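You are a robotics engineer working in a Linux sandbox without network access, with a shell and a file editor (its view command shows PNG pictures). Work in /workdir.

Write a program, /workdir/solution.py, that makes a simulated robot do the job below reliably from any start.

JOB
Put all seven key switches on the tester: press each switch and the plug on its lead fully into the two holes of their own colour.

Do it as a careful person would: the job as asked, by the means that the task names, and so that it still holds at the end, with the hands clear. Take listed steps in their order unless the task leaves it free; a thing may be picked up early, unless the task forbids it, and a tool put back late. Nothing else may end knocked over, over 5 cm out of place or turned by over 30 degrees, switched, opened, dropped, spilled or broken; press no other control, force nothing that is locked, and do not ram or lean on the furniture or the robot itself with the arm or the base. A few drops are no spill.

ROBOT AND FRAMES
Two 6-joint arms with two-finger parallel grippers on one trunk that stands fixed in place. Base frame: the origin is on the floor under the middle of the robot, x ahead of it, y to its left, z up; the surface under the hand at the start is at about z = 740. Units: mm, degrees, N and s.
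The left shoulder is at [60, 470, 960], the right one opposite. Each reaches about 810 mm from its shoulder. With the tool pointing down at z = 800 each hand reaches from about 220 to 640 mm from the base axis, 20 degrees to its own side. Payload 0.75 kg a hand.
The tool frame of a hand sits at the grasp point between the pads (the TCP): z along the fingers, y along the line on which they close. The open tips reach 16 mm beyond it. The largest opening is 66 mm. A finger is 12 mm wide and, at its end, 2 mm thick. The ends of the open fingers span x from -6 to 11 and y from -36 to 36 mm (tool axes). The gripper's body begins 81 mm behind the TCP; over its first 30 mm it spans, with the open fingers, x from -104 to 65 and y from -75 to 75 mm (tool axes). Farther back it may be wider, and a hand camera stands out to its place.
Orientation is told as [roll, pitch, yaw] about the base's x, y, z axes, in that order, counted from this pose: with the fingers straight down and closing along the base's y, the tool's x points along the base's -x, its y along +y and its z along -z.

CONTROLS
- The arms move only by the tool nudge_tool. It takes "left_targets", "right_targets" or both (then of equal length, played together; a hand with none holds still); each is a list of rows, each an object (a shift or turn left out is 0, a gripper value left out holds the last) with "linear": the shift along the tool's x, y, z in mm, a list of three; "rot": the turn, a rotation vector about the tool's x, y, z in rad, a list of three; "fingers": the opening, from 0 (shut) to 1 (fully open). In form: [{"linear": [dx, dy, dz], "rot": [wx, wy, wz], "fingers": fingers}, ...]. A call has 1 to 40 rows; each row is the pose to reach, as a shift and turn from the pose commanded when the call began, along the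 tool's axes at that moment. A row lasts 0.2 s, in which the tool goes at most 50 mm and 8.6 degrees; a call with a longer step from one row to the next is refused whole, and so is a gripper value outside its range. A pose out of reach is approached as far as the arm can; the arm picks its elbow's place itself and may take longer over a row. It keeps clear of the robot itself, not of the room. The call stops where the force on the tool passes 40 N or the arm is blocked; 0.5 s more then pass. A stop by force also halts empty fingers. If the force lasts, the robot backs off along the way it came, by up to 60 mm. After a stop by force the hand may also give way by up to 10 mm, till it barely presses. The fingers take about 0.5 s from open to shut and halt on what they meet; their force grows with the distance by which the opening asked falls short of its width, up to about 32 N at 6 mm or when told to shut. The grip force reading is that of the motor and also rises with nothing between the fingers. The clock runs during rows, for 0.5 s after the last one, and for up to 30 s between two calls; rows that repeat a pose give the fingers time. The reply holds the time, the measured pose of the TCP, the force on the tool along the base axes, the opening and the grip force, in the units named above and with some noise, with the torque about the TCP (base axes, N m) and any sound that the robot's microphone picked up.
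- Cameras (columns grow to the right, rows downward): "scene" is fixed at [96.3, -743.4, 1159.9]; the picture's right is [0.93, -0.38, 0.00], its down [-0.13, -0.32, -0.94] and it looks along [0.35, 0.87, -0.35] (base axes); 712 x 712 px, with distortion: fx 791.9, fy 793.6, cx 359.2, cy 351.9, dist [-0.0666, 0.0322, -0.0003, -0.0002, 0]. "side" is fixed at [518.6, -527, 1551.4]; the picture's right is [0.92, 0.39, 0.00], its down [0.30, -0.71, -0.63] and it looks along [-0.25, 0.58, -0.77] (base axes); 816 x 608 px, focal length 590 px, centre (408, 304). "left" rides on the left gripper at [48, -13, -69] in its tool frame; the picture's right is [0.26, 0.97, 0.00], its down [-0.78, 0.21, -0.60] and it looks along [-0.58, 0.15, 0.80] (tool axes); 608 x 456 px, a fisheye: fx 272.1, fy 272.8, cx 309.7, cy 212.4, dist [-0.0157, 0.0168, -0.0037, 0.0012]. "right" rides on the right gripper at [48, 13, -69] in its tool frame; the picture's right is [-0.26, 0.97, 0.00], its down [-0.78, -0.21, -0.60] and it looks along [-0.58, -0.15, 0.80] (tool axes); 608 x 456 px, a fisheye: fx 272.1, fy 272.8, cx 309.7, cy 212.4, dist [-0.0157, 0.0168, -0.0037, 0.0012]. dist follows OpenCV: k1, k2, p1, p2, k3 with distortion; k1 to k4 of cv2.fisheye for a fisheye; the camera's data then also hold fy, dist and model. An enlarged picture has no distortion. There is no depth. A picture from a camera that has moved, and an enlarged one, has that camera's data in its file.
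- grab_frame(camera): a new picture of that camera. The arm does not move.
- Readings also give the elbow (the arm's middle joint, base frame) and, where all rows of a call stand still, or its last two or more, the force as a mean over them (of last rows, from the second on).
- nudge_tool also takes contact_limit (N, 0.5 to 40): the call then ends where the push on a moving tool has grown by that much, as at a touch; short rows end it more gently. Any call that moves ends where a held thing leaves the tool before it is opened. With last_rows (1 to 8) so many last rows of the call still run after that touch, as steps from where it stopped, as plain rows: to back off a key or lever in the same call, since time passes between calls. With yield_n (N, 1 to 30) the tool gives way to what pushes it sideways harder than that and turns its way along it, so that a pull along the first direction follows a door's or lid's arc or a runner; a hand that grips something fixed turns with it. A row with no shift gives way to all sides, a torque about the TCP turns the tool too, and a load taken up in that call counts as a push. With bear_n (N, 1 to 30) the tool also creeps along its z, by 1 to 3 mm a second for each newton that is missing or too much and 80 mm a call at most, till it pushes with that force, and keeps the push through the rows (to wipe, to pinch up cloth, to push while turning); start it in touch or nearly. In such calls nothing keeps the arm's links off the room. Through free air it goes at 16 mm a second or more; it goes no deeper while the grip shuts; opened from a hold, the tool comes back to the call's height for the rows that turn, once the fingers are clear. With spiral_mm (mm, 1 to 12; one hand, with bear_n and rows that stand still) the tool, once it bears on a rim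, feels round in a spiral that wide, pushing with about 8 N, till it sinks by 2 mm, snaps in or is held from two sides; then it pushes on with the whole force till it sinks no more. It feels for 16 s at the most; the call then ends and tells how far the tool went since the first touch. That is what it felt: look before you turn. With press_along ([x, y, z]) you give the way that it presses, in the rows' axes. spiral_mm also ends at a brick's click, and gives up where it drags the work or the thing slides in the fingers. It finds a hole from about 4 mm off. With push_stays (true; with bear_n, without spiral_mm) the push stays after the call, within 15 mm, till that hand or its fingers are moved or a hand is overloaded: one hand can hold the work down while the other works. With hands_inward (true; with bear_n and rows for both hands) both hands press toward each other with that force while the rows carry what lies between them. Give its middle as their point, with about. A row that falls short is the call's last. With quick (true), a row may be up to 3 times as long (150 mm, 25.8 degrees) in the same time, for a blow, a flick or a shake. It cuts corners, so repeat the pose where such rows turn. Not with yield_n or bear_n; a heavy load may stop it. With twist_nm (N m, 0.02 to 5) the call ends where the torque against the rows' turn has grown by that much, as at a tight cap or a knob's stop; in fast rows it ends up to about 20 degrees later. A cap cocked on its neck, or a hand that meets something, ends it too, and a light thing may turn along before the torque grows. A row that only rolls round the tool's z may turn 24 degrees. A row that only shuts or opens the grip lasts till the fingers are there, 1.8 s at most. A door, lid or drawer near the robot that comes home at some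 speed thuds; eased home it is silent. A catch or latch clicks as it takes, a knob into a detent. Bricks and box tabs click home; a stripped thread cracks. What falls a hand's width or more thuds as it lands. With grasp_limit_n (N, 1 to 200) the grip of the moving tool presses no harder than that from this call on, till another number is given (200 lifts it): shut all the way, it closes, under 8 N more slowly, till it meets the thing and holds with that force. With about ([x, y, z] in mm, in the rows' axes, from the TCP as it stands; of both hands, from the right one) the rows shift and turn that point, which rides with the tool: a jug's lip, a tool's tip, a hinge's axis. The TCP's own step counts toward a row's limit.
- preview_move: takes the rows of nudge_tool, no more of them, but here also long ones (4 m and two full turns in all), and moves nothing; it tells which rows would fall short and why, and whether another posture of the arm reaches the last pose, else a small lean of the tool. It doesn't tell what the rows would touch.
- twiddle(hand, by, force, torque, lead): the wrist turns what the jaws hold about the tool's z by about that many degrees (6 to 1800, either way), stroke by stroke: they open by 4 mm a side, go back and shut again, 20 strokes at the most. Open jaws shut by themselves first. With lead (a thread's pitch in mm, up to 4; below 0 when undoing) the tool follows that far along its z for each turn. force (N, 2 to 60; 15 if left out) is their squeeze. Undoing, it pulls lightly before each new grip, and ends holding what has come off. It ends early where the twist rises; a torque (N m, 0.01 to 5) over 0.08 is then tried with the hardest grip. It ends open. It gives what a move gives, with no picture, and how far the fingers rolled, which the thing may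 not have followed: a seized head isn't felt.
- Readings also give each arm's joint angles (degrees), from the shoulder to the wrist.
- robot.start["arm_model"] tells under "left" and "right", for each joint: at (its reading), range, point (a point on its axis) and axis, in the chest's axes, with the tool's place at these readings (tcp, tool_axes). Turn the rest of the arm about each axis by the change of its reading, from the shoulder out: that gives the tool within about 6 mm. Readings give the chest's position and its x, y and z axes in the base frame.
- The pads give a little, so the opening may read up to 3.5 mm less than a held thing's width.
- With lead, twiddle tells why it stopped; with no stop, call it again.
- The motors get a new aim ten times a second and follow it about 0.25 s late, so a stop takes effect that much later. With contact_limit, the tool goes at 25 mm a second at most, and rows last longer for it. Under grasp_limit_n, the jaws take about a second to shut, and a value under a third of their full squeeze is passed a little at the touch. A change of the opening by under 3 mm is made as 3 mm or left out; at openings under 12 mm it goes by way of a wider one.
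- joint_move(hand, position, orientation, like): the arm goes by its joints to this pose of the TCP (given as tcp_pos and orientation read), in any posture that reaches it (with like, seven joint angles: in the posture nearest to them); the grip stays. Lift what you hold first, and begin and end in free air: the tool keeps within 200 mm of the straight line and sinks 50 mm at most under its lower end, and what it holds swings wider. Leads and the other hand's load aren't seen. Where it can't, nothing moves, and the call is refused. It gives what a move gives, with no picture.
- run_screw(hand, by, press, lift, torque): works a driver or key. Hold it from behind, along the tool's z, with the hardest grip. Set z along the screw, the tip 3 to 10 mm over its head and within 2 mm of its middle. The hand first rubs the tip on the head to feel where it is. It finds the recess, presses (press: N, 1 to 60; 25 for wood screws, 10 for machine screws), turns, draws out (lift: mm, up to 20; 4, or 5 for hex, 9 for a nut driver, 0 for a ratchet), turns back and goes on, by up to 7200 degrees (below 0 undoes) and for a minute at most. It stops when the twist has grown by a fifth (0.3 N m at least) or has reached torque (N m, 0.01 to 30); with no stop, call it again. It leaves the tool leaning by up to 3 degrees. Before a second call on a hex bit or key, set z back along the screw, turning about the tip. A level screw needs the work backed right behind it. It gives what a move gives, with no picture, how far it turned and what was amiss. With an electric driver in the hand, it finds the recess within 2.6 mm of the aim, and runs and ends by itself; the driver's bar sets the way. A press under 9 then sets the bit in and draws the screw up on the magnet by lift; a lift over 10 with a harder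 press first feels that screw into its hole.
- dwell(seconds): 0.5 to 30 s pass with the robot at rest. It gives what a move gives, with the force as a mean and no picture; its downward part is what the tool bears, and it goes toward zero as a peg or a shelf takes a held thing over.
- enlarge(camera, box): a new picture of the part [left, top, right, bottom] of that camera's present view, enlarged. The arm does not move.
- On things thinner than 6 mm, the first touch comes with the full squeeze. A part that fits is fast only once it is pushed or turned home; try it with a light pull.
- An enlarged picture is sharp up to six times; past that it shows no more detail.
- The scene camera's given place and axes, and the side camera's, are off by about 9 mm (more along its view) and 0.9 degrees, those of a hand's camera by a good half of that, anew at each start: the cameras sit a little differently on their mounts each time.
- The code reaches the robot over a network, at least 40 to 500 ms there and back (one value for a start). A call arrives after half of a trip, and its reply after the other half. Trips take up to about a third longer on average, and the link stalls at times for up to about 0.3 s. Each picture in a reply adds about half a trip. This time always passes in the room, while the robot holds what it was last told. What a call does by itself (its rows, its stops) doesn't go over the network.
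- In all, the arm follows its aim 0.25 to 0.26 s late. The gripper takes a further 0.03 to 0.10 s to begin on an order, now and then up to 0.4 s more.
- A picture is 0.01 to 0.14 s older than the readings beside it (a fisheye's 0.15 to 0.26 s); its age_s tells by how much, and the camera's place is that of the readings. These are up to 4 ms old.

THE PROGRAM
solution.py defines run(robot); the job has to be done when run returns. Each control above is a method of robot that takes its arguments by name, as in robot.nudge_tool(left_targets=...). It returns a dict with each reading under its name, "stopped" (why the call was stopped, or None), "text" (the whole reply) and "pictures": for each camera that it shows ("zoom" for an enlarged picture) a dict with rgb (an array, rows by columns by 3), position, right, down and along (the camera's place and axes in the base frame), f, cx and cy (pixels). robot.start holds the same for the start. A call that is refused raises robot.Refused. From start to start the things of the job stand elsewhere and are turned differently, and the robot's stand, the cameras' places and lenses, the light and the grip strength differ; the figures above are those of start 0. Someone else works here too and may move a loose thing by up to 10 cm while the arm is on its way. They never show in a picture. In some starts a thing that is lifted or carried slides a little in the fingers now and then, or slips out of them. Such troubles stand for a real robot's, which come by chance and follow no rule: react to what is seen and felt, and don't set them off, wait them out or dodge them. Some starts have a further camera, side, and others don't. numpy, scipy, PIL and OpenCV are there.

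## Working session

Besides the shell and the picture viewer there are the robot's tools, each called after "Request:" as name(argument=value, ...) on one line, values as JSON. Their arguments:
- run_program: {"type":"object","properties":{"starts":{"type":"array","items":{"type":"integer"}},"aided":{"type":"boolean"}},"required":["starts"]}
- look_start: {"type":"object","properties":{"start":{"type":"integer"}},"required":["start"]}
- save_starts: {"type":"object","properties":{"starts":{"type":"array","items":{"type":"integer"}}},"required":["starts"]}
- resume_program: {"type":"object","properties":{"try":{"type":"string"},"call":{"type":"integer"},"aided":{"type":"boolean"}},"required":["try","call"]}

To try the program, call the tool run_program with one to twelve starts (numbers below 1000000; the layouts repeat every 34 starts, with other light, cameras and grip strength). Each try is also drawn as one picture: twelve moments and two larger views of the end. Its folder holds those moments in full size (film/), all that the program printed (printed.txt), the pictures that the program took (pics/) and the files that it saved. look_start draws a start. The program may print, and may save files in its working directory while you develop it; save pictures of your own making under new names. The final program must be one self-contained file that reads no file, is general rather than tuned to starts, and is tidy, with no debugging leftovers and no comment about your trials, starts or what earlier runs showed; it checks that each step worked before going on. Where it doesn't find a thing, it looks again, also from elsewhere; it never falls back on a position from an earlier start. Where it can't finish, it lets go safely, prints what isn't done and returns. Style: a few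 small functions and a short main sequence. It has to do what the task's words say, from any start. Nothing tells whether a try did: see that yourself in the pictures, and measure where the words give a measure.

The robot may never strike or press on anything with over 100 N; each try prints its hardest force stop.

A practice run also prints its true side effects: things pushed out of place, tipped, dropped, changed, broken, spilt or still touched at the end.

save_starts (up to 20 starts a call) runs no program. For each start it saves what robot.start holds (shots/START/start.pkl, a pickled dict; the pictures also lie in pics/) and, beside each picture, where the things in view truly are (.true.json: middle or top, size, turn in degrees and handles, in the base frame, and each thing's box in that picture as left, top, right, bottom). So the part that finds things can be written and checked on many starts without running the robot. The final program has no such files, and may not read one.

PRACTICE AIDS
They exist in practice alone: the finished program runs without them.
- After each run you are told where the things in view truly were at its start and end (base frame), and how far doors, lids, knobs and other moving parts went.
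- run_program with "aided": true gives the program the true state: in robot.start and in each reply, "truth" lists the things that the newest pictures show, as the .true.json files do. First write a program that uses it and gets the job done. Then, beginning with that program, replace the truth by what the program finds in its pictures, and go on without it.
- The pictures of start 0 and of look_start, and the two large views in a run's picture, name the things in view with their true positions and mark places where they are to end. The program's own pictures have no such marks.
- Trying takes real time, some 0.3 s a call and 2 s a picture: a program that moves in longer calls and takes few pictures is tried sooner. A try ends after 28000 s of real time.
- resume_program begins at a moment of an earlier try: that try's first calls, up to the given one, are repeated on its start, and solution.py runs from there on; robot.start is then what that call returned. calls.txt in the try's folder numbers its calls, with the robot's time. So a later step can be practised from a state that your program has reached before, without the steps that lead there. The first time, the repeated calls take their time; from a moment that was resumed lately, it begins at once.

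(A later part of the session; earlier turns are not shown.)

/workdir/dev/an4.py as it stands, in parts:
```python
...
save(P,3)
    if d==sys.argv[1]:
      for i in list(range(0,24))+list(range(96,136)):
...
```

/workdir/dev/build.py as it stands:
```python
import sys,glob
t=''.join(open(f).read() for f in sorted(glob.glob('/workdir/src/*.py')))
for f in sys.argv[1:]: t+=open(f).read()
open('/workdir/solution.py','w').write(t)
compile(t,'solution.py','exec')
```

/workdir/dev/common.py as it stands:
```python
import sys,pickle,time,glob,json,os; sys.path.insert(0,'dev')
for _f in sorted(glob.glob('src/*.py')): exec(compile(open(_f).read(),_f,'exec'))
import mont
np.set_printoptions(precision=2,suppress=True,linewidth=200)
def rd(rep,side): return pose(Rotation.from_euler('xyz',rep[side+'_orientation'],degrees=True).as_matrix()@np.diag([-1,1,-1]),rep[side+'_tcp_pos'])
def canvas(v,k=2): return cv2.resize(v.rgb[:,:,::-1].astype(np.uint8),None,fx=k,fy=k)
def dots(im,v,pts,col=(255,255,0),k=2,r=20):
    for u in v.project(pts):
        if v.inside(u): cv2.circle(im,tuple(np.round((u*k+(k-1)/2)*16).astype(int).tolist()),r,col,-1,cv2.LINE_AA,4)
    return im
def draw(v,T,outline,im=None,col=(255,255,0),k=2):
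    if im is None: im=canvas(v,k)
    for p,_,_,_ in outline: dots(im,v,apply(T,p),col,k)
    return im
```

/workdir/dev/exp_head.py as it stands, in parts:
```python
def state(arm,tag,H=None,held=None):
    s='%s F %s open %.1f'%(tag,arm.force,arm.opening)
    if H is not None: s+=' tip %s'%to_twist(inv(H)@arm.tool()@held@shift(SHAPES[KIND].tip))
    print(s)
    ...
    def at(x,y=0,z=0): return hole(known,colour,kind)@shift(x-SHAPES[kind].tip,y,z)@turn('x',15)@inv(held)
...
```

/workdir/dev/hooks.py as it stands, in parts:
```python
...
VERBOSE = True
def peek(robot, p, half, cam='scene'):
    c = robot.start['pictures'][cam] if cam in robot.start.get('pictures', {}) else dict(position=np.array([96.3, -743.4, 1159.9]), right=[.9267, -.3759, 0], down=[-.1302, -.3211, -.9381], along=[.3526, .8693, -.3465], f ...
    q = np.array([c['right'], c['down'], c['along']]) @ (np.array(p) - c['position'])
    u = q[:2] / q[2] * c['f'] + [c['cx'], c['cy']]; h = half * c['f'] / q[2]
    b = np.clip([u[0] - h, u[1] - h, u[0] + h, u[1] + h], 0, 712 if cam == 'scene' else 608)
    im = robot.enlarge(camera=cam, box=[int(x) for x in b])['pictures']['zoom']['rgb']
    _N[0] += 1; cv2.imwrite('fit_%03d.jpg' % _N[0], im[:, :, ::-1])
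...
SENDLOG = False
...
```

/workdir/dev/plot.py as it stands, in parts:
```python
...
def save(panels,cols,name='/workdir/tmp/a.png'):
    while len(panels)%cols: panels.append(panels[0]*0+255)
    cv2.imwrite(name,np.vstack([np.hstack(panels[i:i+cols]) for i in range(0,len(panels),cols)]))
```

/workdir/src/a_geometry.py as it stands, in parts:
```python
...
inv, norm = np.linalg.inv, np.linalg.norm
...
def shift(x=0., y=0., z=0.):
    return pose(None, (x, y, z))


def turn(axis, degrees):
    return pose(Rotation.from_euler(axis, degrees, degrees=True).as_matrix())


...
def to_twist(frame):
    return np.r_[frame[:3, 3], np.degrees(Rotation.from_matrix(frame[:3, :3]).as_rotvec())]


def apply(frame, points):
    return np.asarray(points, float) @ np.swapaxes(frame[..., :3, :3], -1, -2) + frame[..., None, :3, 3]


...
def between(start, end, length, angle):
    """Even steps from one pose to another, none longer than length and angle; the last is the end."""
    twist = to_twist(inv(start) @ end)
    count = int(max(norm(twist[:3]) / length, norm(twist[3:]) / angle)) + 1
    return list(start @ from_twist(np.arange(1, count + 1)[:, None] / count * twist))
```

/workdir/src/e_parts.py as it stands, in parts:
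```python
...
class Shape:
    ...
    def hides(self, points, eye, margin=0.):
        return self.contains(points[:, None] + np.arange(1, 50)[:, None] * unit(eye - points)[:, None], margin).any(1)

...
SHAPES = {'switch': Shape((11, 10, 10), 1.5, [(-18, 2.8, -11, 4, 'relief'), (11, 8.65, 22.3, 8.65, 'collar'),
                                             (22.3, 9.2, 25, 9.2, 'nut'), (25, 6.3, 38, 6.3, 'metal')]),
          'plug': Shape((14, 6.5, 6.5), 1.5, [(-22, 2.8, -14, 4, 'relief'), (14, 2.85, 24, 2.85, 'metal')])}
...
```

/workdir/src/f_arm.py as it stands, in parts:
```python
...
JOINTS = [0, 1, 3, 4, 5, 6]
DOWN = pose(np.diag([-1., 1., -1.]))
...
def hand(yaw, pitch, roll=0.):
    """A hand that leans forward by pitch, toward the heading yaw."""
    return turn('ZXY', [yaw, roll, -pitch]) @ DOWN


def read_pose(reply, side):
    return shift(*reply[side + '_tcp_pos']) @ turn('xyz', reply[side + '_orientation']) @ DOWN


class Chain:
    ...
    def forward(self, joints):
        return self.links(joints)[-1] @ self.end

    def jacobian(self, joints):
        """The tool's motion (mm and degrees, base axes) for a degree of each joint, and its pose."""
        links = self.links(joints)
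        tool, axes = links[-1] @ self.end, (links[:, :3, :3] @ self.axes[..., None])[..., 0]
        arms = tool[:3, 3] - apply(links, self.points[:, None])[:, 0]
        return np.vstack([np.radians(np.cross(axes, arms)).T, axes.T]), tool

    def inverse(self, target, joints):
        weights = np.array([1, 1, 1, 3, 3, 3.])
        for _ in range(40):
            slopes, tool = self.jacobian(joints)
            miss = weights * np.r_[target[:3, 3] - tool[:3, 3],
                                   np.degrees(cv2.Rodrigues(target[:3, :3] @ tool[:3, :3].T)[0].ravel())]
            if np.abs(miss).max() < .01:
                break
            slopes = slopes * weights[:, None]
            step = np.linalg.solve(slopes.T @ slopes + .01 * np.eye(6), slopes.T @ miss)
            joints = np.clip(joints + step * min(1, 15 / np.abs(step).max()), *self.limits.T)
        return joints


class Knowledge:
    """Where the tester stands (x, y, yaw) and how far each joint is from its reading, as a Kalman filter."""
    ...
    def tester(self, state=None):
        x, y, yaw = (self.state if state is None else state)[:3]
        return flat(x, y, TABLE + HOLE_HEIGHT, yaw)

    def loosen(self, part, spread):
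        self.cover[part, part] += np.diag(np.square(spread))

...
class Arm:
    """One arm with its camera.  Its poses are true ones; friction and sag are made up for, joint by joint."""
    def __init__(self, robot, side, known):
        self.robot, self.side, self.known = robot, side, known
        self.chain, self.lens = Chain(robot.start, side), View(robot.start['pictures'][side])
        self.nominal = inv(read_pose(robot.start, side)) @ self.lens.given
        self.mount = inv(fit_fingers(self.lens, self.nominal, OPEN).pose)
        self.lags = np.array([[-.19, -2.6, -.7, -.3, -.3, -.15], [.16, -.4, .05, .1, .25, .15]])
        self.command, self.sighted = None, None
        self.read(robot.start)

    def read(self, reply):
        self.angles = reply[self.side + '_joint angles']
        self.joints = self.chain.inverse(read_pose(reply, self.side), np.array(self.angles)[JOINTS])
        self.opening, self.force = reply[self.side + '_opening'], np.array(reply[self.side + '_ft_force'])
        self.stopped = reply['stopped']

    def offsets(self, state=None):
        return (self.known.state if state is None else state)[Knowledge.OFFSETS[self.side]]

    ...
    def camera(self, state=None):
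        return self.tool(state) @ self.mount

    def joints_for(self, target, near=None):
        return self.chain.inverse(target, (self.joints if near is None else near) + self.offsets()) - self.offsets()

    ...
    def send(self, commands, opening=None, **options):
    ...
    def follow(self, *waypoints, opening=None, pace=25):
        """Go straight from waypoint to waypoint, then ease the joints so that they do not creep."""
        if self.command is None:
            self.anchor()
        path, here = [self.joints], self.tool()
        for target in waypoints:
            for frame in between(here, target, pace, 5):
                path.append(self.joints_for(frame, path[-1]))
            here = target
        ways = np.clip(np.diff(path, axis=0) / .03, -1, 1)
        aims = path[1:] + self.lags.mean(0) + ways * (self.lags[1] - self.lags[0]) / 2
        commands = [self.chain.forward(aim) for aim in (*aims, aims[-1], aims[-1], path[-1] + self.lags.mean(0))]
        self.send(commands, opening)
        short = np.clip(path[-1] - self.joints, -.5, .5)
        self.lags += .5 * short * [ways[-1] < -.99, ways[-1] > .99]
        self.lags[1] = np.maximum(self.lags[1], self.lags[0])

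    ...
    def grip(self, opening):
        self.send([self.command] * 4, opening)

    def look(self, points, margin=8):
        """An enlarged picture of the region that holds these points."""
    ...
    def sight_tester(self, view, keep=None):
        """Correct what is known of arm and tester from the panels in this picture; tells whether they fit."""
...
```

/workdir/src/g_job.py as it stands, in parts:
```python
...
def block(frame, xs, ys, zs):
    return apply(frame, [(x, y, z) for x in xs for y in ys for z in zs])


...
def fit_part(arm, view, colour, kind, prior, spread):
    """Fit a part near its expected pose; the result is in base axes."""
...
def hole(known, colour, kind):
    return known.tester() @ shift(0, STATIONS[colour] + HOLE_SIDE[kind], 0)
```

```bash
cd /workdir; sed -i '/^save(P,3)/d' dev/an4.py; python3 dev/an4.py runs/016_start0
```

```text
res ang [ 0.   -0.01  0.02  0.    0.01  0.  ] [0.03 0.03 0.03 0.02 0.02 0.02] pose [-0.02 -0.02  0.    0.01 -0.01  0.  ] [0.02 0.03 0.01 0.02 0.02 0.02]
0 [0. 0. 0. 0. 0. 0.] [-0.    1.31  0.31  0.11  0.04  0.  ] [ 0.25 -0.11 -0.    0.03  0.07  0.09] [0.8 2.6 0.1] [0.0, 0.04, -0.03]
1 [0.   0.   0.   0.08 0.09 0.08] [ 0.01  1.3   0.34 -0.03 -0.04 -0.04] [-0.08  0.14 -0.   -0.04 -0.02 -0.07] [1.1 2.5 0.1] [-0.01, 0.05, -0.02]
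2 [0.   0.   0.   0.16 0.18 0.15] [ 0.02  1.31  0.34 -0.11 -0.09 -0.12] [-0.29  0.28 -0.   -0.08 -0.08 -0.21] [ 1.2  2.1 -0.2] [-0.01, 0.06, 0.01]
3 [0.   0.   0.   0.25 0.26 0.23] [ 0.02  1.34  0.3   0.17  0.08 -0.21] [ 0.4  -0.21 -0.    0.06  0.12 -0.07] [-1.7 -2.9 -0.3] [0.12, -0.09, 0.11]
4 [0.   0.   0.   0.33 0.35 0.31] [ 0.02  1.33  0.28  0.07 -0.01 -0.1 ] [ 0.13  0.06 -0.   -0.02  0.04 -0.05] [ 1.   1.1 -0.2] [0.03, 0.0, 0.02]
5 [0.   0.   0.   0.41 0.44 0.39] [ 0.02  1.33  0.29 -0.02 -0.1  -0.17] [-0.09  0.34 -0.   -0.1  -0.03 -0.19] [0.8 1.5 0.1] [0.0, 0.0, 0.0]
6 [0.   0.   0.   0.49 0.53 0.46] [ 0.02  1.3   0.29  0.21  0.1  -0.25] [ 0.5  -0.26 -0.    0.08  0.14 -0.08] [-1.1 -2.   0. ] [0.09, -0.08, 0.11]
7 [0.   0.   0.   0.57 0.62 0.54] [ 0.02  1.29  0.3   0.14  0.01 -0.14] [ 0.31  0.   -0.   -0.    0.09 -0.02] [ 1.   1.4 -0.1] [0.03, -0.02, 0.0]
8 [0.   0.   0.   0.65 0.71 0.62] [ 0.01  1.29  0.31  0.06 -0.08 -0.21] [ 0.09  0.28 -0.   -0.08  0.03 -0.16] [ 1.   1.8 -0.6] [0.01, -0.01, 0.0]
9 [0.   0.   0.   0.74 0.79 0.7 ] [ 0.02  1.28  0.33 -0.02 -0.16 -0.29] [-0.12  0.53 -0.   -0.15 -0.04 -0.3 ] [1.  1.1 0.5] [0.03, 0.0, 0.02]
10 [0.   0.   0.   0.82 0.88 0.77] [ 0.01  1.27  0.35  0.2  -0.11 -0.27] [ 0.36  0.44 -0.   -0.13  0.1  -0.11] [-1.  -2.2 -0.7] [0.09, -0.09, 0.11]
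11 [0.   0.   0.   0.9  0.97 0.85] [ 0.01  1.28  0.31  0.12 -0.15 -0.35] [ 0.17  0.54 -0.   -0.15  0.05 -0.26] [ 0.9 -0.1  0.1] [0.11, -0.04, 0.05]
12 [0.   0.   0.   0.9  0.97 0.85] [-0.01  1.27  0.3   0.13 -0.12 -0.32] [ 0.2   0.47 -0.   -0.14  0.06 -0.22] [-0.7 -0.8 -0.5] [0.07, -0.04, 0.05]
13 [0.   0.   0.   0.82 0.89 0.78] [-0.01  1.27  0.3   0.2  -0.04 -0.24] [ 0.41  0.21 -0.   -0.06  0.12 -0.08] [-0.6 -0.7 -1.5] [0.04, -0.07, 0.1]
14 [0.   0.   0.   0.74 0.8  0.7 ] [-0.02  1.27  0.29  0.26  0.13 -0.21] [ 0.62 -0.35 -0.    0.1   0.18 -0.01] [-2.  -2.6  0. ] [0.13, -0.06, 0.05]
15 [0.   0.   0.   0.67 0.72 0.63] [-0.02  1.26  0.27  0.29  0.23 -0.08] [ 0.74 -0.68 -0.    0.2   0.21  0.15] [-2.1 -3.3 -1. ] [0.14, -0.02, 0.1]
16 [0.   0.   0.   0.59 0.63 0.55] [-0.01  1.31  0.2   0.34  0.32 -0.01] [ 0.89 -1.   -0.    0.29  0.26  0.26] [-1.1 -2.4  0.3] [0.1, -0.07, 0.09]
17 [0.   0.   0.   0.51 0.55 0.48] [-0.01  1.31  0.17  0.49  0.31 -0.35] [ 1.21 -0.91 -0.01  0.26  0.35  0.03] [-0.8 -0.8  0.4] [-0.13, 0.06, -0.09]
18 [0.   0.   0.   0.43 0.46 0.41] [-0.01  1.28  0.16  0.52  0.37 -0.26] [ 1.29 -1.09 -0.01  0.31  0.37  0.15] [-0.9  0.2  1.6] [-0.14, 0.12, -0.06]
19 [0.   0.   0.   0.35 0.38 0.33] [-0.01  1.3   0.13  0.6   0.42 -0.19] [ 1.49 -1.23 -0.01  0.35  0.43  0.28] [-0.8 -0.6  0.4] [-0.09, 0.1, -0.05]
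20 [0.   0.   0.   0.27 0.3  0.26] [-0.02  1.28  0.14  0.13  0.5  -0.15] [ 0.56 -1.66 -0.01  0.48  0.16 -0.04] [0.  0.1 0.3] [-0.03, 0.07, -0.11]
21 [0.   0.   0.   0.2  0.21 0.18] [-0.02  1.3   0.15  0.14 -0.07 -0.06] [ 0.24  0.29 -0.   -0.08  0.07  0.05] [2.6 4.7 1. ] [-0.12, 0.09, -0.12]
22 [0.   0.   0.   0.12 0.13 0.11] [-0.02  1.29  0.18  0.22  0.01  0.02] [ 0.46  0.02 -0.   -0.01  0.13  0.19] [ 1.7  2.  -0.5] [-0.1, 0.08, -0.12]
23 [0.   0.   0.   0.04 0.04 0.04] [-0.01  1.3   0.19  0.3   0.1   0.1 ] [ 0.67 -0.24 -0.    0.07  0.19  0.34] [1.3 1.4 0.3] [-0.12, 0.05, -0.08]
96 [0. 0. 0. 0. 0. 0.] [ 0.08  1.01 -0.12  0.32  0.45 -0.06] [ 0.93 -1.42 -0.01  0.41  0.27  0.2 ] [-2.2 -2.   0.7] [-0.02, -0.04, 0.01]
97 [0.  0.  0.1 0.  0.  0. ] [ 0.08  1.01 -0.21  0.31  0.42 -0.09] [ 0.89 -1.35 -0.01  0.39  0.25  0.15] [1.2 2.9 1.6] [-0.14, 0.06, -0.12]
98 [0.  0.  0.2 0.  0.  0. ] [ 0.07  0.96 -0.21  0.31  0.42 -0.09] [ 0.88 -1.34 -0.01  0.38  0.25  0.16] [2.6 3.2 1.4] [-0.14, 0.09, -0.09]
99 [0.   0.   0.29 0.   0.   0.  ] [ 0.08  0.97 -0.28  0.29  0.37 -0.11] [ 0.81 -1.18 -0.01  0.34  0.23  0.12] [2.2 3.6 1.8] [-0.15, 0.08, -0.06]
100 [0.   0.   0.39 0.   0.   0.  ] [ 0.06  1.02 -0.27 -0.11  0.32  0.29] [-0.04 -1.15 -0.    0.33 -0.01  0.2 ] [2.2 3.4 0.7] [-0.08, 0.05, 0.0]
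101 [0.   0.   0.49 0.   0.   0.  ] [ 0.09  1.02 -0.1  -0.19  0.24  0.43] [-0.27 -0.9  -0.    0.26 -0.08  0.27] [1.5 3.6 1.4] [-0.11, 0.1, -0.12]
102 [0.   0.   0.59 0.   0.   0.  ] [ 0.12  1.04 -0.17 -0.28  0.27  0.53] [-0.43 -1.04 -0.    0.3  -0.12  0.3 ] [2.2 3.2 1. ] [-0.15, 0.05, -0.12]
103 [0.   0.   0.69 0.   0.   0.  ] [ 0.12  1.02  0.15 -0.48  0.05  0.73] [-0.97 -0.35 -0.    0.1  -0.28  0.34] [3.  3.6 0.9] [-0.13, 0.06, -0.11]
104 [0.   0.   0.79 0.   0.   0.  ] [ 0.1   1.04  0.1  -0.    0.12  0.5 ] [ 0.07 -0.42 -0.    0.12  0.02  0.5 ] [1.9 2.7 0.5] [-0.03, 0.07, -0.08]
105 [0.   0.   0.88 0.   0.   0.  ] [ 0.11  1.05  0.02 -0.    0.16  0.51] [ 0.09 -0.55 -0.    0.16  0.02  0.5 ] [0.7 2.5 0.6] [-0.05, 0.07, -0.08]
106 [0.   0.   0.98 0.   0.   0.  ] [ 0.11  1.05  0.01 -0.08  0.05  0.51] [-0.14 -0.19 -0.    0.05 -0.04  0.45] [2.8 2.8 0.3] [-0.06, 0.08, -0.12]
107 [0.   0.   1.08 0.   0.   0.  ] [ 0.13  1.05  0.   -0.29  0.14  0.61] [-0.51 -0.59 -0.    0.17 -0.15  0.38] [1.4 0.1 0.7] [0.14, 0.03, 0.03]
108 [0.   0.   1.08 0.   0.   0.  ] [ 0.14  1.06  0.03 -0.28  0.14  0.61] [-0.5  -0.58 -0.    0.17 -0.15  0.39] [1.1 0.5 0.7] [0.11, 0.0, 0.02]
109 [0.   0.   0.99 0.   0.   0.  ] [ 0.16  1.07  0.14 -0.34  0.24  0.65] [-0.57 -0.95 -0.    0.27 -0.16  0.38] [-1.7 -2.  -0.3] [0.19, -0.02, 0.04]
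110 [0.   0.   0.89 0.   0.   0.  ] [ 0.13  1.09  0.2  -0.26  0.37  0.62] [-0.34 -1.35 -0.    0.39 -0.1   0.41] [-3.7 -6.   0.9] [0.11, -0.11, 0.06]
111 [0.  0.  0.8 0.  0.  0. ] [ 0.14  1.1   0.21 -0.25  0.42  0.61] [-0.29 -1.53 -0.01  0.44 -0.08  0.41] [-3.3 -4.7  0.4] [0.1, -0.04, 0.06]
112 [0.  0.  0.7 0.  0.  0. ] [ 0.14  1.09  0.1  -0.08  0.65  0.4 ] [ 0.21 -2.28 -0.01  0.65  0.06  0.34] [-4.5 -6.   0.1] [0.13, -0.07, 0.09]
113 [0.   0.   0.61 0.   0.   0.  ] [ 0.14  1.09  0.15 -0.06  0.65  0.15] [ 0.24 -2.25 -0.01  0.65  0.07  0.1 ] [-2.9 -3.7  0.3] [-0.11, -0.01, -0.13]
114 [0.   0.   0.52 0.   0.   0.  ] [ 0.14  1.13  0.19  0.1   0.66 -0.07] [ 0.59 -2.22 -0.01  0.64  0.17  0.02] [-2.7 -5.2  0.6] [-0.04, -0.04, 0.03]
115 [0.   0.   0.42 0.   0.   0.  ] [ 0.16  1.12  0.23 -0.19  0.42  0.41] [-0.16 -1.51 -0.01  0.43 -0.05  0.26] [-1.7 -1.8 -0.1] [-0.04, 0.03, 0.0]
116 [0.   0.   0.33 0.   0.   0.  ] [ 0.16  1.14  0.27 -0.18  0.41  0.4 ] [-0.14 -1.48 -0.01  0.42 -0.04  0.26] [-2.6 -4.3 -0.5] [0.02, -0.02, -0.02]
117 [0.   0.   0.23 0.   0.   0.  ] [ 0.16  1.15  0.29 -0.16  0.42  0.43] [-0.08 -1.5  -0.01  0.43 -0.03  0.3 ] [-2.8 -5.4 -0.2] [0.11, -0.06, 0.07]
118 [0.   0.   0.14 0.   0.   0.  ] [ 0.15  1.13  0.28 -0.1   0.52  0.38] [ 0.1  -1.84 -0.01  0.53  0.03  0.3 ] [-3.8 -6.3  0.1] [0.11, -0.08, 0.07]
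119 [0.   0.   0.05 0.   0.   0.  ] [ 0.18  1.16 -0.15  0.1   0.86  0.12] [ 0.7  -2.93 -0.02  0.84  0.2   0.19] [-4.5 -6.9  0. ] [0.13, -0.07, 0.07]
120 [ 0.    0.   -0.05  0.    0.    0.  ] [ 0.17  1.15 -0.08  0.1   0.82  0.11] [ 0.69 -2.8  -0.02  0.8   0.2   0.19] [-3.5 -5.7  0.1] [0.09, -0.08, 0.07]
121 [ 0.    0.   -0.14  0.    0.    0.  ] [ 0.14  1.17 -0.17 -0.1   0.63  0.3 ] [ 0.15 -2.19 -0.01  0.63  0.04  0.22] [1.1 1.  1. ] [-0.1, 0.04, -0.05]
122 [ 0.    0.   -0.23  0.    0.    0.  ] [ 0.15  1.18 -0.1   0.01  0.63  0.03] [ 0.38 -2.15 -0.01  0.62  0.11  0.03] [-1.1 -2.7  0.5] [-0.05, -0.05, -0.01]
123 [ 0.    0.   -0.33  0.    0.    0.  ] [ 0.15  1.19 -0.06  0.08  0.66 -0.01] [ 0.54 -2.24 -0.01  0.64  0.15  0.05] [-2.1 -2.4  0. ] [0.05, -0.04, 0.06]
124 [ 0.    0.   -0.42  0.    0.    0.  ] [ 0.17  1.21 -0.12  0.2   0.74 -0.17] [ 0.84 -2.49 -0.02  0.71  0.24 -0.01] [-2.2 -4.2 -0.1] [0.11, -0.06, 0.07]
125 [ 0.    0.   -0.52  0.    0.    0.  ] [ 0.16  1.2  -0.01 -0.16  0.45  0.33] [-0.08 -1.62 -0.01  0.46 -0.02  0.2 ] [1.6 2.1 1.3] [-0.12, 0.09, -0.09]
126 [ 0.    0.   -0.61  0.    0.    0.  ] [ 0.15  1.21  0.06 -0.15  0.44  0.32] [-0.06 -1.58 -0.01  0.45 -0.02  0.2 ] [-1.2 -1.7 -0.2] [-0.01, 0.03, 0.04]
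127 [ 0.   0.  -0.7  0.   0.   0. ] [ 0.16  1.21  0.14 -0.19  0.44  0.32] [-0.13 -1.59 -0.01  0.46 -0.04  0.18] [-0.9 -1.5  0.1] [0.03, -0.05, -0.01]
128 [ 0.   0.  -0.8  0.   0.   0. ] [0.15 1.21 0.12 0.01 0.56 0.23] [ 0.34 -1.92 -0.01  0.55  0.1   0.24] [-3.7 -5.8 -0.8] [0.08, -0.05, 0.06]
129 [ 0.    0.   -0.89  0.    0.    0.  ] [0.15 1.21 0.07 0.1  0.71 0.13] [ 0.62 -2.42 -0.02  0.69  0.18  0.2 ] [-3.7 -6.  -0.6] [0.09, -0.05, 0.05]
130 [ 0.    0.   -0.99  0.    0.    0.  ] [0.16 1.21 0.1  0.11 0.75 0.12] [ 0.65 -2.53 -0.02  0.73  0.19  0.2 ] [-3.6 -5.6 -1.1] [0.16, -0.09, 0.07]
131 [ 0.    0.   -1.08  0.    0.    0.  ] [0.16 1.24 0.04 0.1  0.86 0.23] [ 0.71 -2.92 -0.02  0.84  0.2   0.31] [-2.5 -3.8 -0.8] [-0.07, 0.06, -0.09]
132 [ 0.    0.   -1.08  0.    0.    0.  ] [0.17 1.24 0.03 0.02 0.82 0.32] [ 0.52 -2.81 -0.02  0.81  0.15  0.33] [-0.3 -1.   0.3] [-0.14, 0.14, -0.05]
133 [ 0.    0.   -0.98  0.    0.    0.  ] [ 0.18  1.26 -0.13 -0.01  0.84  0.31] [ 0.47 -2.91 -0.02  0.83  0.13  0.3 ] [-1.6 -2.1  0.7] [-0.15, 0.07, -0.07]
134 [ 0.    0.   -0.88  0.    0.    0.  ] [ 0.19  1.24 -0.21 -0.07  0.63  0.43] [ 0.23 -2.2  -0.01  0.63  0.06  0.37] [0.3 1.9 0.6] [-0.16, 0.09, -0.1]
135 [ 0.    0.   -0.79  0.    0.    0.  ] [ 0.2   1.25 -0.29 -0.09  0.65  0.2 ] [ 0.18 -2.27 -0.01  0.65  0.05  0.13] [-1.4 -3.3 -0.1] [0.11, -0.09, 0.09]
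```

```bash
cd /workdir; cat > dev/exp3.py <<'EOF'

def run(robot):
    global SENDLOG,VERBOSE; SENDLOG=False; VERBOSE=False
    known=Knowledge(); R=Arm(robot,'right',known); L=Arm(robot,'left',known)
    L.follow(shift(300,400,1050)@hand(0,0))
    arm=R
    home=shift(440,0,840)@turn('x',15)@hand(0,30)
    arm.follow(home); arm.follow(home)
    q0=arm.joints.copy()
    mean=np.array([0,-1.3,-.33,-.1,0,0]); half=np.array([.18,1.1,.38,.2,.27,.15])
    log=[]
    def note(C):
        r=arm.reply
        log.append((arm.chain.inverse(C,q0),r['time_s'],np.array(arm.angles)[JOINTS],read_pose(r,'right'),arm.force,r['right_moment']))
    C=arm.chain.forward(q0+mean)
    for i in range(20): arm.send([C]*3); note(C)
    for i in range(20): c=shift(x=.3*(i%2))@C; arm.send([c]*3); note(c)
    for i in range(20): arm.send([shift(x=-5)@C,C,C]); note(C)
    for i in range(20): arm.send([C@turn('z',3),C,C]); note(C)
    for i in range(20):
        angles = Rotation.from_matrix((C @ DOWN)[:3, :3]).as_euler('xyz', degrees=True)
        arm.read(robot.joint_move(hand='right', position=C[:3, 3].tolist(),orientation=angles.tolist(), like=arm.angles)); note(C)
    for i in range(20): arm.send([shift(x=-20)@C,shift(x=-20)@C,shift(x=-10)@C,C,C]); note(C)
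    print(robot.preview_move(right_targets=[dict(linear=[1,0,0])])['text'])
    _pk.dump((log,arm.chain.__dict__),open('log.pkl','wb'))
EOF
python3 dev/build.py dev/hooks.py dev/exp3.py; python3 - <<'EOF'
s=open('/workdir/dev/an4.py').read()
s=s[:s.index('    if d==sys.argv[1]')]+'save(P,3)\n'
open('/workdir/dev/an4.py','w').write(s)
EOF
```

```text
(no output)
```

Request:
run_program(starts=[0])

```text
start 0: the program ran to its end; ended at 183 s after 126 calls; force stops 0; side effects: none; picture: runs/017_start0/film.png
truly, at the start (base frame, mm): red switch lead middle [353.0, -39.0, 744.0]; red key switch middle [421.0, -19.0, 750.0], turned -96.0 degrees; red test plug middle [418.0, -71.0, 746.0], turned -96.0 degrees; white switch lead middle [335.0, 385.0, 744.0]; white key switch middle [391.0, 430.0, 750.0], turned -74.0 degrees; white test plug middle [408.0, 380.0, 746.0], turned -74.0 degrees; green switch lead middle [315.0, -120.0, 744.0]; green key switch middle [386.0, -125.0, 750.0], turned -117.0 degrees; green test plug middle [364.0, -173.0, 746.0], turned -117.0 degrees; orange switch lead middle [326.0, 244.0, 744.0]; orange key switch middle [368.0, 302.0, 750.0], turned -58.0 degrees; orange test plug middle [397.0, 259.0, 746.0], turned -58.0 degrees; blue switch lead middle [339.0, -277.0, 744.0]; blue key switch middle [403.0, -245.0, 750.0], turned -86.0 degrees; blue test plug middle [409.0, -297.0, 746.0], turned -86.0 degrees; yellow switch lead middle [377.0, 64.0, 744.0]
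truly, at the end (base frame, mm): red switch lead middle [353.0, -39.0, 744.0]; red key switch middle [421.0, -19.0, 750.0], turned -96.0 degrees; red test plug middle [418.0, -71.0, 746.0], turned -96.0 degrees; white switch lead middle [335.0, 385.0, 744.0]; white key switch middle [391.0, 430.0, 750.0], turned -74.0 degrees; white test plug middle [408.0, 380.0, 746.0], turned -74.0 degrees; green switch lead middle [315.0, -120.0, 744.0]; green key switch middle [386.0, -125.0, 750.0], turned -117.0 degrees; green test plug middle [364.0, -173.0, 746.0], turned -117.0 degrees; orange switch lead middle [326.0, 244.0, 744.0]; orange key switch middle [368.0, 302.0, 750.0], turned -58.0 degrees; orange test plug middle [397.0, 259.0, 746.0], turned -58.0 degrees; blue switch lead middle [339.0, -277.0, 744.0]; blue key switch middle [403.0, -245.0, 750.0], turned -86.0 degrees; blue test plug middle [409.0, -297.0, 746.0], turned -86.0 degrees; yellow switch lead middle [377.0, 64.0, 744.0]
every row is in reach
```

```bash
cd /workdir; python3 dev/an4.py runs/017_start0
```

```text
res ang [ 0.   -0.01  0.02  0.    0.   -0.  ] [0.03 0.02 0.03 0.02 0.02 0.02] pose [-0.02 -0.03  0.    0.01 -0.01  0.01] [0.02 0.03 0.01 0.02 0.02 0.03]
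```

View /workdir/tmp/a.png

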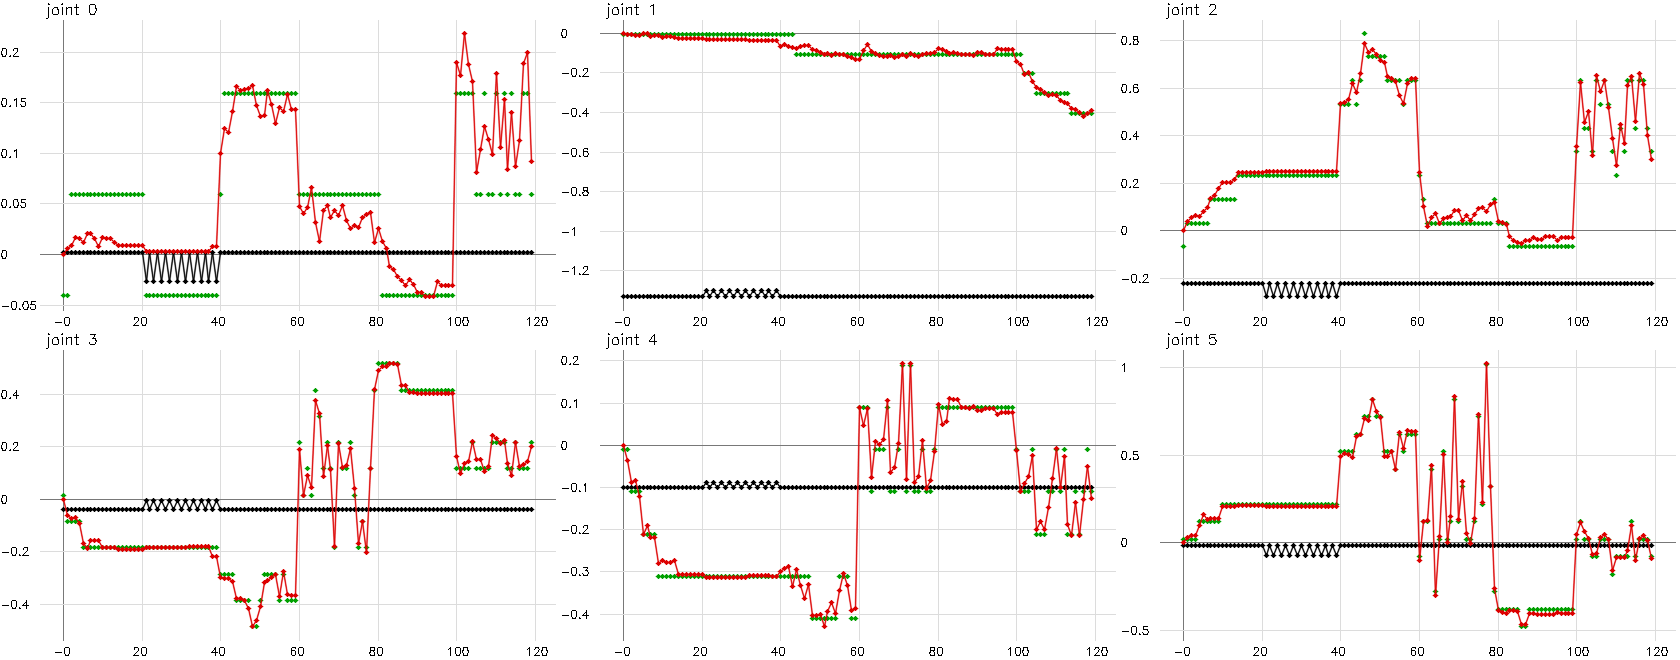

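```bash
cd /workdir; python3 - <<'EOF'
s=open('src/f_arm.py').read()
s=s.replace("""        self.joints = self.chain.inverse(read_pose(reply, self.side), np.array(self.angles)[JOINTS])
""","""        self.joints = self.chain.blend(read_pose(reply, self.side), np.array(self.angles)[JOINTS])
""")
s=s.replace("""    def inverse(self, target, joints):
        weights = np.array([1, 1, 1, 3, 3, 3.])
        for _ in range(40):
            slopes, tool = self.jacobian(joints)
            miss = weights * np.r_[target[:3, 3] - tool[:3, 3],
                                   np.degrees(cv2.Rodrigues(target[:3, :3] @ tool[:3, :3].T)[0].ravel())]
            if np.abs(miss).max() < .01:
                break
            slopes = slopes * weights[:, None]
""","""    def misses(self, target, joints, weight):
        slopes, tool = self.jacobian(joints)
        weights = np.array([1, 1, 1, weight, weight, weight])
        twist = np.degrees(cv2.Rodrigues(target[:3, :3] @ tool[:3, :3].T)[0].ravel())
        return slopes * weights[:, None], np.r_[target[:3, 3] - tool[:3, 3], twist] * weights

    def blend(self, target, joints):
        \"\"\"The joints that best agree with the rounded readings of both the tool and the joints.\"\"\"
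        slopes, miss = self.misses(target, joints, 2.)
        return joints + np.linalg.solve(slopes.T @ slopes + 4 * np.eye(6), slopes.T @ miss)

    def inverse(self, target, joints):
        for _ in range(40):
            slopes, miss = self.misses(target, joints, 3.)
            if np.abs(miss).max() < .01:
                break
""")
s=s.replace("self.lags = np.array([[-.19, -2.6, -.7, -.3, -.3, -.15], [.16, -.4, .05, .1, .25, .15]])","self.lags = np.array([[-.15, -2.6, -.55, -.1, -.1, -.1], [.15, -.35, .05, .1, .1, .1]])")
s=s.replace("""        self.lags += .5 * short * [ways[-1] < -.99, ways[-1] > .99]
""","""        self.lags += [.1, .4, .2, 0, 0, 0] * short * [ways[-1] < -.99, ways[-1] > .99]
""")
open('src/f_arm.py','w').write(s)
EOF
cat > dev/exp2.py <<'EOF'
    rng=np.random.default_rng(1); n=0; bias=np.zeros(2); log=[]
    def tip(): return to_twist(inv(hole(known,colour,kind))@arm.tool()@held@shift(SHAPES[kind].tip))
    def check():
        H=hole(known,colour,kind)
        v=arm.look(np.vstack([block(H,(0,),(-70,70),(-30,40)),block(arm.tool()@held,(-20,12),(-12,12),(-12,12))]))
        before=tip()
        f=fit_part(arm,v,colour,kind,arm.tool()@held,(1,.5,1,.5,3,.5)); held[:]=inv(arm.tool())@f.pose
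        back=inv(f.pose)@known.tester(); eye=(inv(f.pose)@arm.camera())[:3,3]
        mid=tip()
        arm.sight_tester(v,lambda p:~SHAPES[kind].hides(apply(back,p),eye,1))
        print('   check',before,'held->',mid,'tester->',tip())
    for i in range(40):
        y,z=-bias
        arm.follow(at(-4,y,z)); a=tip()
        arm.follow(at(1.5,y,z),pace=1.5); b=tip(); print('poke',i,-bias,a[:3],b,arm.force)
        if b[0]>-.7: bias+=.35*b[1:3]
        if b[0]>-1.5 and norm(b[1:3])<2.2:
            arm.follow(at(4,y,z),pace=1); print('   more',tip(),arm.force)
            arm.follow(at(7,y,z),pace=1); print('   more',tip(),arm.force)
            check()
            if tip()[0]>2:
                peek(robot,H[:3,3]-[20,0,0],50); n+=1
                if n==4: break
EOF
python3 dev/build.py dev/hooks.py dev/exp_head.py dev/exp2.py
```

```text
(no output)
```

Request:
run_program(starts=[0])

```text
start 0: the program ran to its end; ended at 100 s after 60 calls; force stops 0; side effects: ks blue lead a is still touched; picture: runs/018_start0/film.png
truly, at the start (base frame, mm): red switch lead middle [353.0, -39.0, 744.0]; red key switch middle [421.0, -19.0, 750.0], turned -96.0 degrees; red test plug middle [418.0, -71.0, 746.0], turned -96.0 degrees; white switch lead middle [335.0, 385.0, 744.0]; white key switch middle [391.0, 430.0, 750.0], turned -74.0 degrees; white test plug middle [408.0, 380.0, 746.0], turned -74.0 degrees; green switch lead middle [315.0, -120.0, 744.0]; green key switch middle [386.0, -125.0, 750.0], turned -117.0 degrees; green test plug middle [364.0, -173.0, 746.0], turned -117.0 degrees; orange switch lead middle [326.0, 244.0, 744.0]; orange key switch middle [368.0, 302.0, 750.0], turned -58.0 degrees; orange test plug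 middle [397.0, 259.0, 746.0], turned -58.0 degrees; blue switch lead middle [339.0, -277.0, 744.0]; blue key switch middle [403.0, -245.0, 750.0], turned -86.0 degrees; blue test plug middle [409.0, -297.0, 746.0], turned -86.0 degrees; yellow switch lead middle [377.0, 64.0, 744.0]
truly, at the end (base frame, mm): red switch lead middle [353.0, -39.0, 744.0]; red key switch middle [422.0, -21.0, 750.0], turned -96.0 degrees; red test plug middle [418.0, -71.0, 746.0], turned -96.0 degrees; white switch lead middle [335.0, 385.0, 744.0]; white key switch middle [391.0, 430.0, 750.0], turned -74.0 degrees; white test plug middle [408.0, 380.0, 746.0], turned -74.0 degrees; green switch lead middle [315.0, -120.0, 744.0]; green key switch middle [386.0, -125.0, 750.0], turned -117.0 degrees; green test plug middle [364.0, -173.0, 746.0], turned -117.0 degrees; orange switch lead middle [326.0, 244.0, 744.0]; orange key switch middle [368.0, 302.0, 750.0], turned -58.0 degrees; orange test plug middle [397.0, 259.0, 746.0], turned -58.0 degrees; blue switch lead middle [422.0, 14.0, 760.0]; blue key switch middle [504.0, 15.0, 778.0], turned -87.0 degrees; blue test plug middle [467.0, -15.0, 748.0], turned -96.0 degrees; yellow switch lead middle [377.0, 64.0, 744.0]
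4.61  14.56   0.05  -0.12]
gap 20 F [ 0.1  1.5 -0.8] open 18.8 tip [-22.15  -1.69  -4.4   14.66   0.37  -0.23]
gap 20 F [ 0.5  0.  -0.7] open 18.8 tip [-21.35  -0.52  -2.49  14.83   0.29  -0.19]
gap 20 F [ 4.1  5.1 -0.3] open 18.8 tip [-20.51  -0.07  -1.39  14.95   0.15  -0.17]
held [-0.28 -0.09 -0.04 -0.17 -0.18 -0.65]
True [526.45  79.3    3.94  -0.69   0.04   0.27   2.15  -0.51   1.3   -0.48   0.39  -0.01   0.51  -0.4    1.18]
seen F [ 4.1  5.1 -0.3] open 18.8 tip [-20.21   0.7   -1.39  14.82   0.05  -0.11]
gap 8 F [ 1.2  0.7 -0.7] open 18.8 tip [-8.27 -2.55 -2.8  14.72  0.31 -0.47]
gap 8 F [ 1.1  1.  -0.1] open 18.8 tip [-8.11  0.07 -0.88 14.98  0.18 -0.03]
gap 8 F [3.2 4.8 0.4] open 18.8 tip [-8.09 -0.01 -0.48 14.91 -0.   -0.22]
held [-0.3  -0.08 -0.03 -0.24 -0.13 -0.63]
True [526.55  79.44   3.96  -0.7    0.04   0.27   2.15  -0.51   1.3   -0.5    0.4   -0.03   0.48  -0.44   1.12]
seen F [3.2 4.8 0.4] open 18.8 tip [-7.9   0.41 -0.64 14.81  0.   -0.02]
poke 0 [-0. -0.] [-3.14 -1.47 -1.09] [-0.3  -1.21 -3.19 14.8   0.41 -0.31] [-0.9 -1.2 -0.2]
poke 1 [0.42 1.12] [-6.52 -0.38 -5.71] [ 0.74 -0.53 -1.99 14.79  0.4  -0.14] [-3.8 -4.2 -0.4]
   more [ 1.95 -0.29  0.26 14.8   0.49 -0.36] [-2.6 -1.1 -0.5]
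   more [ 3.3  -0.39  0.09 14.92  0.68 -0.77] [-3.  -0.7  0.4]
   check [ 3.53 -0.24  0.1  14.9   0.64 -0.62] held-> [ 3.43 -0.09  0.18 14.88  0.66 -0.46] tester-> [ 3.36  0.1   0.17 14.92  0.66 -0.44]
poke 2 [0.61 1.81] [-6.5   0.2  -3.68] [ 1.06 -0.3  -0.49 14.91  0.38 -0.2 ] [-0.5 -1.2 -1.4]
   more [ 2.42 -0.36  0.34 14.7   0.46 -0.21] [-2.3 -3.4 -1.3]
   more [ 3.73 -0.14  0.15 14.89  0.61 -0.37] [-7.1 -8.4  2.4]
   check [ 3.98  0.3  -0.07 14.9   0.65 -0.31] held-> [ 3.95  0.33 -0.   14.87  0.56 -0.29] tester-> [ 3.95  0.25  0.04 14.84  0.54 -0.25]
poke 3 [0.71 1.99] [-5.13 -0.01 -0.84] [ 1.82 -0.16  0.47 14.86  0.16 -0.28] [-0.3  1.3 -0.5]
   more [ 1.97 -0.26  0.47 14.8   0.49 -0.07] [-1.7 -1.8  0.6]
   more [ 4.44  0.1   0.3  14.88  0.74 -0.53] [-2.2  0.5  2. ]
   check [ 4.66  0.21 -0.09 14.9   0.78 -0.49] held-> [ 4.61  0.2  -0.03 14.92  0.74 -0.47] tester-> [ 4.57  0.29  0.1  14.92  0.72 -0.44]
poke 4 [0.77 1.82] [-5.53 -0.17 -0.3 ] [ 1.09 -0.08  0.25 14.87  0.4  -0.37] [ 0.1 -1.2 -2.1]
   more [ 2.49  0.17  0.19 14.89  0.49 -0.52] [-0.6  1.5  1.7]
   more [ 2.82 -0.15  0.94 14.89  0.85 -0.68] [-4.1 -2.9 -5.2]
   check [ 3.15  0.38  0.36 14.83  0.77 -0.62] held-> [ 3.19  0.38  0.4  14.86  0.67 -0.61] tester-> [ 3.24  0.18  0.36 14.86  0.67 -0.63]
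```

```bash
cd /workdir; cat runs/018_start0/printed.txt | cut -c1-200 | tail -n +16
```

```text
held [-0.69  0.03  0.09  0.16  0.12 -0.55] [0.14 0.05 0.08 0.23 0.24 0.2 ]
gap 55 F [-1.   0.  -0.6] open 18.8 tip [-56.42  -1.19  -3.88  14.8    0.5   -0.1 ]
gap 55 F [ 3.   4.8 -0.7] open 18.8 tip [-54.95  -0.46  -1.81  14.9    0.07  -0.09]
gap 55 F [ 0.4  1.6 -1.5] open 18.8 tip [-56.22  -2.14  -4.03  14.67   0.23  -0.22]
held [-0.44 -0.05  0.03 -0.05 -0.08 -0.61]
True [526.41  79.27   3.96  -0.68   0.04   0.27   2.15  -0.51   1.33  -0.51   0.37   0.01   0.53  -0.37   1.19]
seen F [ 0.4  1.6 -1.5] open 18.8 tip [-55.52  -1.42  -4.61  14.56   0.05  -0.12]
gap 20 F [ 0.1  1.5 -0.8] open 18.8 tip [-22.15  -1.69  -4.4   14.66   0.37  -0.23]
gap 20 F [ 0.5  0.  -0.7] open 18.8 tip [-21.35  -0.52  -2.49  14.83   0.29  -0.19]
gap 20 F [ 4.1  5.1 -0.3] open 18.8 tip [-20.51  -0.07  -1.39  14.95   0.15  -0.17]
held [-0.28 -0.09 -0.04 -0.17 -0.18 -0.65]
True [526.45  79.3    3.94  -0.69   0.04   0.27   2.15  -0.51   1.3   -0.48   0.39  -0.01   0.51  -0.4    1.18]
seen F [ 4.1  5.1 -0.3] open 18.8 tip [-20.21   0.7   -1.39  14.82   0.05  -0.11]
gap 8 F [ 1.2  0.7 -0.7] open 18.8 tip [-8.27 -2.55 -2.8  14.72  0.31 -0.47]
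gap 8 F [ 1.1  1.  -0.1] open 18.8 tip [-8.11  0.07 -0.88 14.98  0.18 -0.03]
gap 8 F [3.2 4.8 0.4] open 18.8 tip [-8.09 -0.01 -0.48 14.91 -0.   -0.22]
held [-0.3  -0.08 -0.03 -0.24 -0.13 -0.63]
True [526.55  79.44   3.96  -0.7    0.04   0.27   2.15  -0.51   1.3   -0.5    0.4   -0.03   0.48  -0.44   1.12]
seen F [3.2 4.8 0.4] open 18.8 tip [-7.9   0.41 -0.64 14.81  0.   -0.02]
poke 0 [-0. -0.] [-3.14 -1.47 -1.09] [-0.3  -1.21 -3.19 14.8   0.41 -0.31] [-0.9 -1.2 -0.2]
poke 1 [0.42 1.12] [-6.52 -0.38 -5.71] [ 0.74 -0.53 -1.99 14.79  0.4  -0.14] [-3.8 -4.2 -0.4]
   more [ 1.95 -0.29  0.26 14.8   0.49 -0.36] [-2.6 -1.1 -0.5]
   more [ 3.3  -0.39  0.09 14.92  0.68 -0.77] [-3.  -0.7  0.4]
   check [ 3.53 -0.24  0.1  14.9   0.64 -0.62] held-> [ 3.43 -0.09  0.18 14.88  0.66 -0.46] tester-> [ 3.36  0.1   0.17 14.92  0.66 -0.44]
poke 2 [0.61 1.81] [-6.5   0.2  -3.68] [ 1.06 -0.3  -0.49 14.91  0.38 -0.2 ] [-0.5 -1.2 -1.4]
   more [ 2.42 -0.36  0.34 14.7   0.46 -0.21] [-2.3 -3.4 -1.3]
   more [ 3.73 -0.14  0.15 14.89  0.61 -0.37] [-7.1 -8.4  2.4]
   check [ 3.98  0.3  -0.07 14.9   0.65 -0.31] held-> [ 3.95  0.33 -0.   14.87  0.56 -0.29] tester-> [ 3.95  0.25  0.04 14.84  0.54 -0.25]
poke 3 [0.71 1.99] [-5.13 -0.01 -0.84] [ 1.82 -0.16  0.47 14.86  0.16 -0.28] [-0.3  1.3 -0.5]
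   more [ 1.97 -0.26  0.47 14.8   0.49 -0.07] [-1.7 -1.8  0.6]
   more [ 4.44  0.1   0.3  14.88  0.74 -0.53] [-2.2  0.5  2. ]
   check [ 4.66  0.21 -0.09 14.9   0.78 -0.49] held-> [ 4.61  0.2  -0.03 14.92  0.74 -0.47] tester-> [ 4.57  0.29  0.1  14.92  0.72 -0.44]
poke 4 [0.77 1.82] [-5.53 -0.17 -0.3 ] [ 1.09 -0.08  0.25 14.87  0.4  -0.37] [ 0.1 -1.2 -2.1]
   more [ 2.49  0.17  0.19 14.89  0.49 -0.52] [-0.6  1.5  1.7]
   more [ 2.82 -0.15  0.94 14.89  0.85 -0.68] [-4.1 -2.9 -5.2]
   check [ 3.15  0.38  0.36 14.83  0.77 -0.62] held-> [ 3.19  0.38  0.4  14.86  0.67 -0.61] tester-> [ 3.24  0.18  0.36 14.86  0.67 -0.63]
```

```bash
cd /workdir; cat > dev/exp2.py <<'EOF'
    rng=np.random.default_rng(1); n=0; bias=np.array([-.5,-1.]); log=[]
    def tip(): return to_twist(inv(hole(known,colour,kind))@arm.tool()@held@shift(SHAPES[kind].tip))
    def check():
        H=hole(known,colour,kind)
        v=arm.look(np.vstack([block(H,(0,),(-70,70),(-30,40)),block(arm.tool()@held,(-20,12),(-12,12),(-12,12))]))
        before=tip()
        f=fit_part(arm,v,colour,kind,arm.tool()@held,(1,.5,1,.5,3,.5)); held[:]=inv(arm.tool())@f.pose
        back=inv(f.pose)@known.tester(); eye=(inv(f.pose)@arm.camera())[:3,3]
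        mid=tip(); keep=known.state.copy(),known.cover.copy(); known.loosen(slice(9,15),[.3]*6)
        arm.sight_tester(v,lambda p:~SHAPES[kind].hides(apply(back,p),eye,1))
        print('   check',before,'held->',mid,'tester->',tip(),(known.state-keep[0])[9:]); known.state,known.cover=keep
    for i in range(40):
        y,z=-bias
        arm.follow(at(-4,y,z)); a=tip()
        arm.follow(at(1.5,y,z),pace=1.5); b=tip(); print('poke',i,-bias,a[:3],b,arm.force)
        if b[0]>-.7: bias+=.35*b[1:3]
        if b[0]>-1.5 and norm(b[1:3])<2.2:
            arm.follow(at(4,y,z),pace=1); print('   more',tip(),arm.force)
            arm.follow(at(7,y,z),pace=1); print('   more',tip(),arm.force)
            if tip()[0]>2: break
    K=np.radians([160,265,227,30,37,20]); SENDLOG=True
    for F in (3,6,9,12,15,18,21,24,27,30,20,10,0):
        q=arm.joints_for(at(min(tip()[0]+3,13)))
        J,T=arm.chain.jacobian(q+arm.offsets()); H=hole(known,colour,kind)
        f=H[:3,0]*F; m=np.cross((T@held)[:3,3]-T[:3,3],f)/1000
        tau=np.degrees(J[:3]).T@f/1000+J[3:].T@m
        way=np.sign(arm.joints_for(at(13))-arm.joints_for(at(0)))*min(1,F/6)
        aim=q+arm.lags.mean(0)+way*(arm.lags[1]-arm.lags[0])/2+tau/K
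        arm.send(between(arm.command,arm.chain.forward(aim),3,2)+[arm.chain.forward(aim)]*3)
        J,T=arm.chain.jacobian(arm.joints)
        tr=np.degrees(J[:3]).T@arm.force/1000+J[3:].T@np.array(arm.reply['right_moment'])
        print('F',F,'tip',tip(),'read',arm.force,'tau',tau,'read tau',tr,'e',aim-arm.joints-arm.lags.mean(0))
        if F in (15,30,0): check(); peek(robot,H[:3,3]-[20,0,0],50)
    SENDLOG=False
    arm.grip(28); print(tip()); check()
    arm.follow(shift(z=60)@arm.tool()); peek(robot,H[:3,3]-[20,0,0],50)
    arm.look(block(H,(-50,0),(-70,70),(-30,40)))
EOF
python3 dev/build.py dev/hooks.py dev/exp_head.py dev/exp2.py
```

```text
(no output)
```

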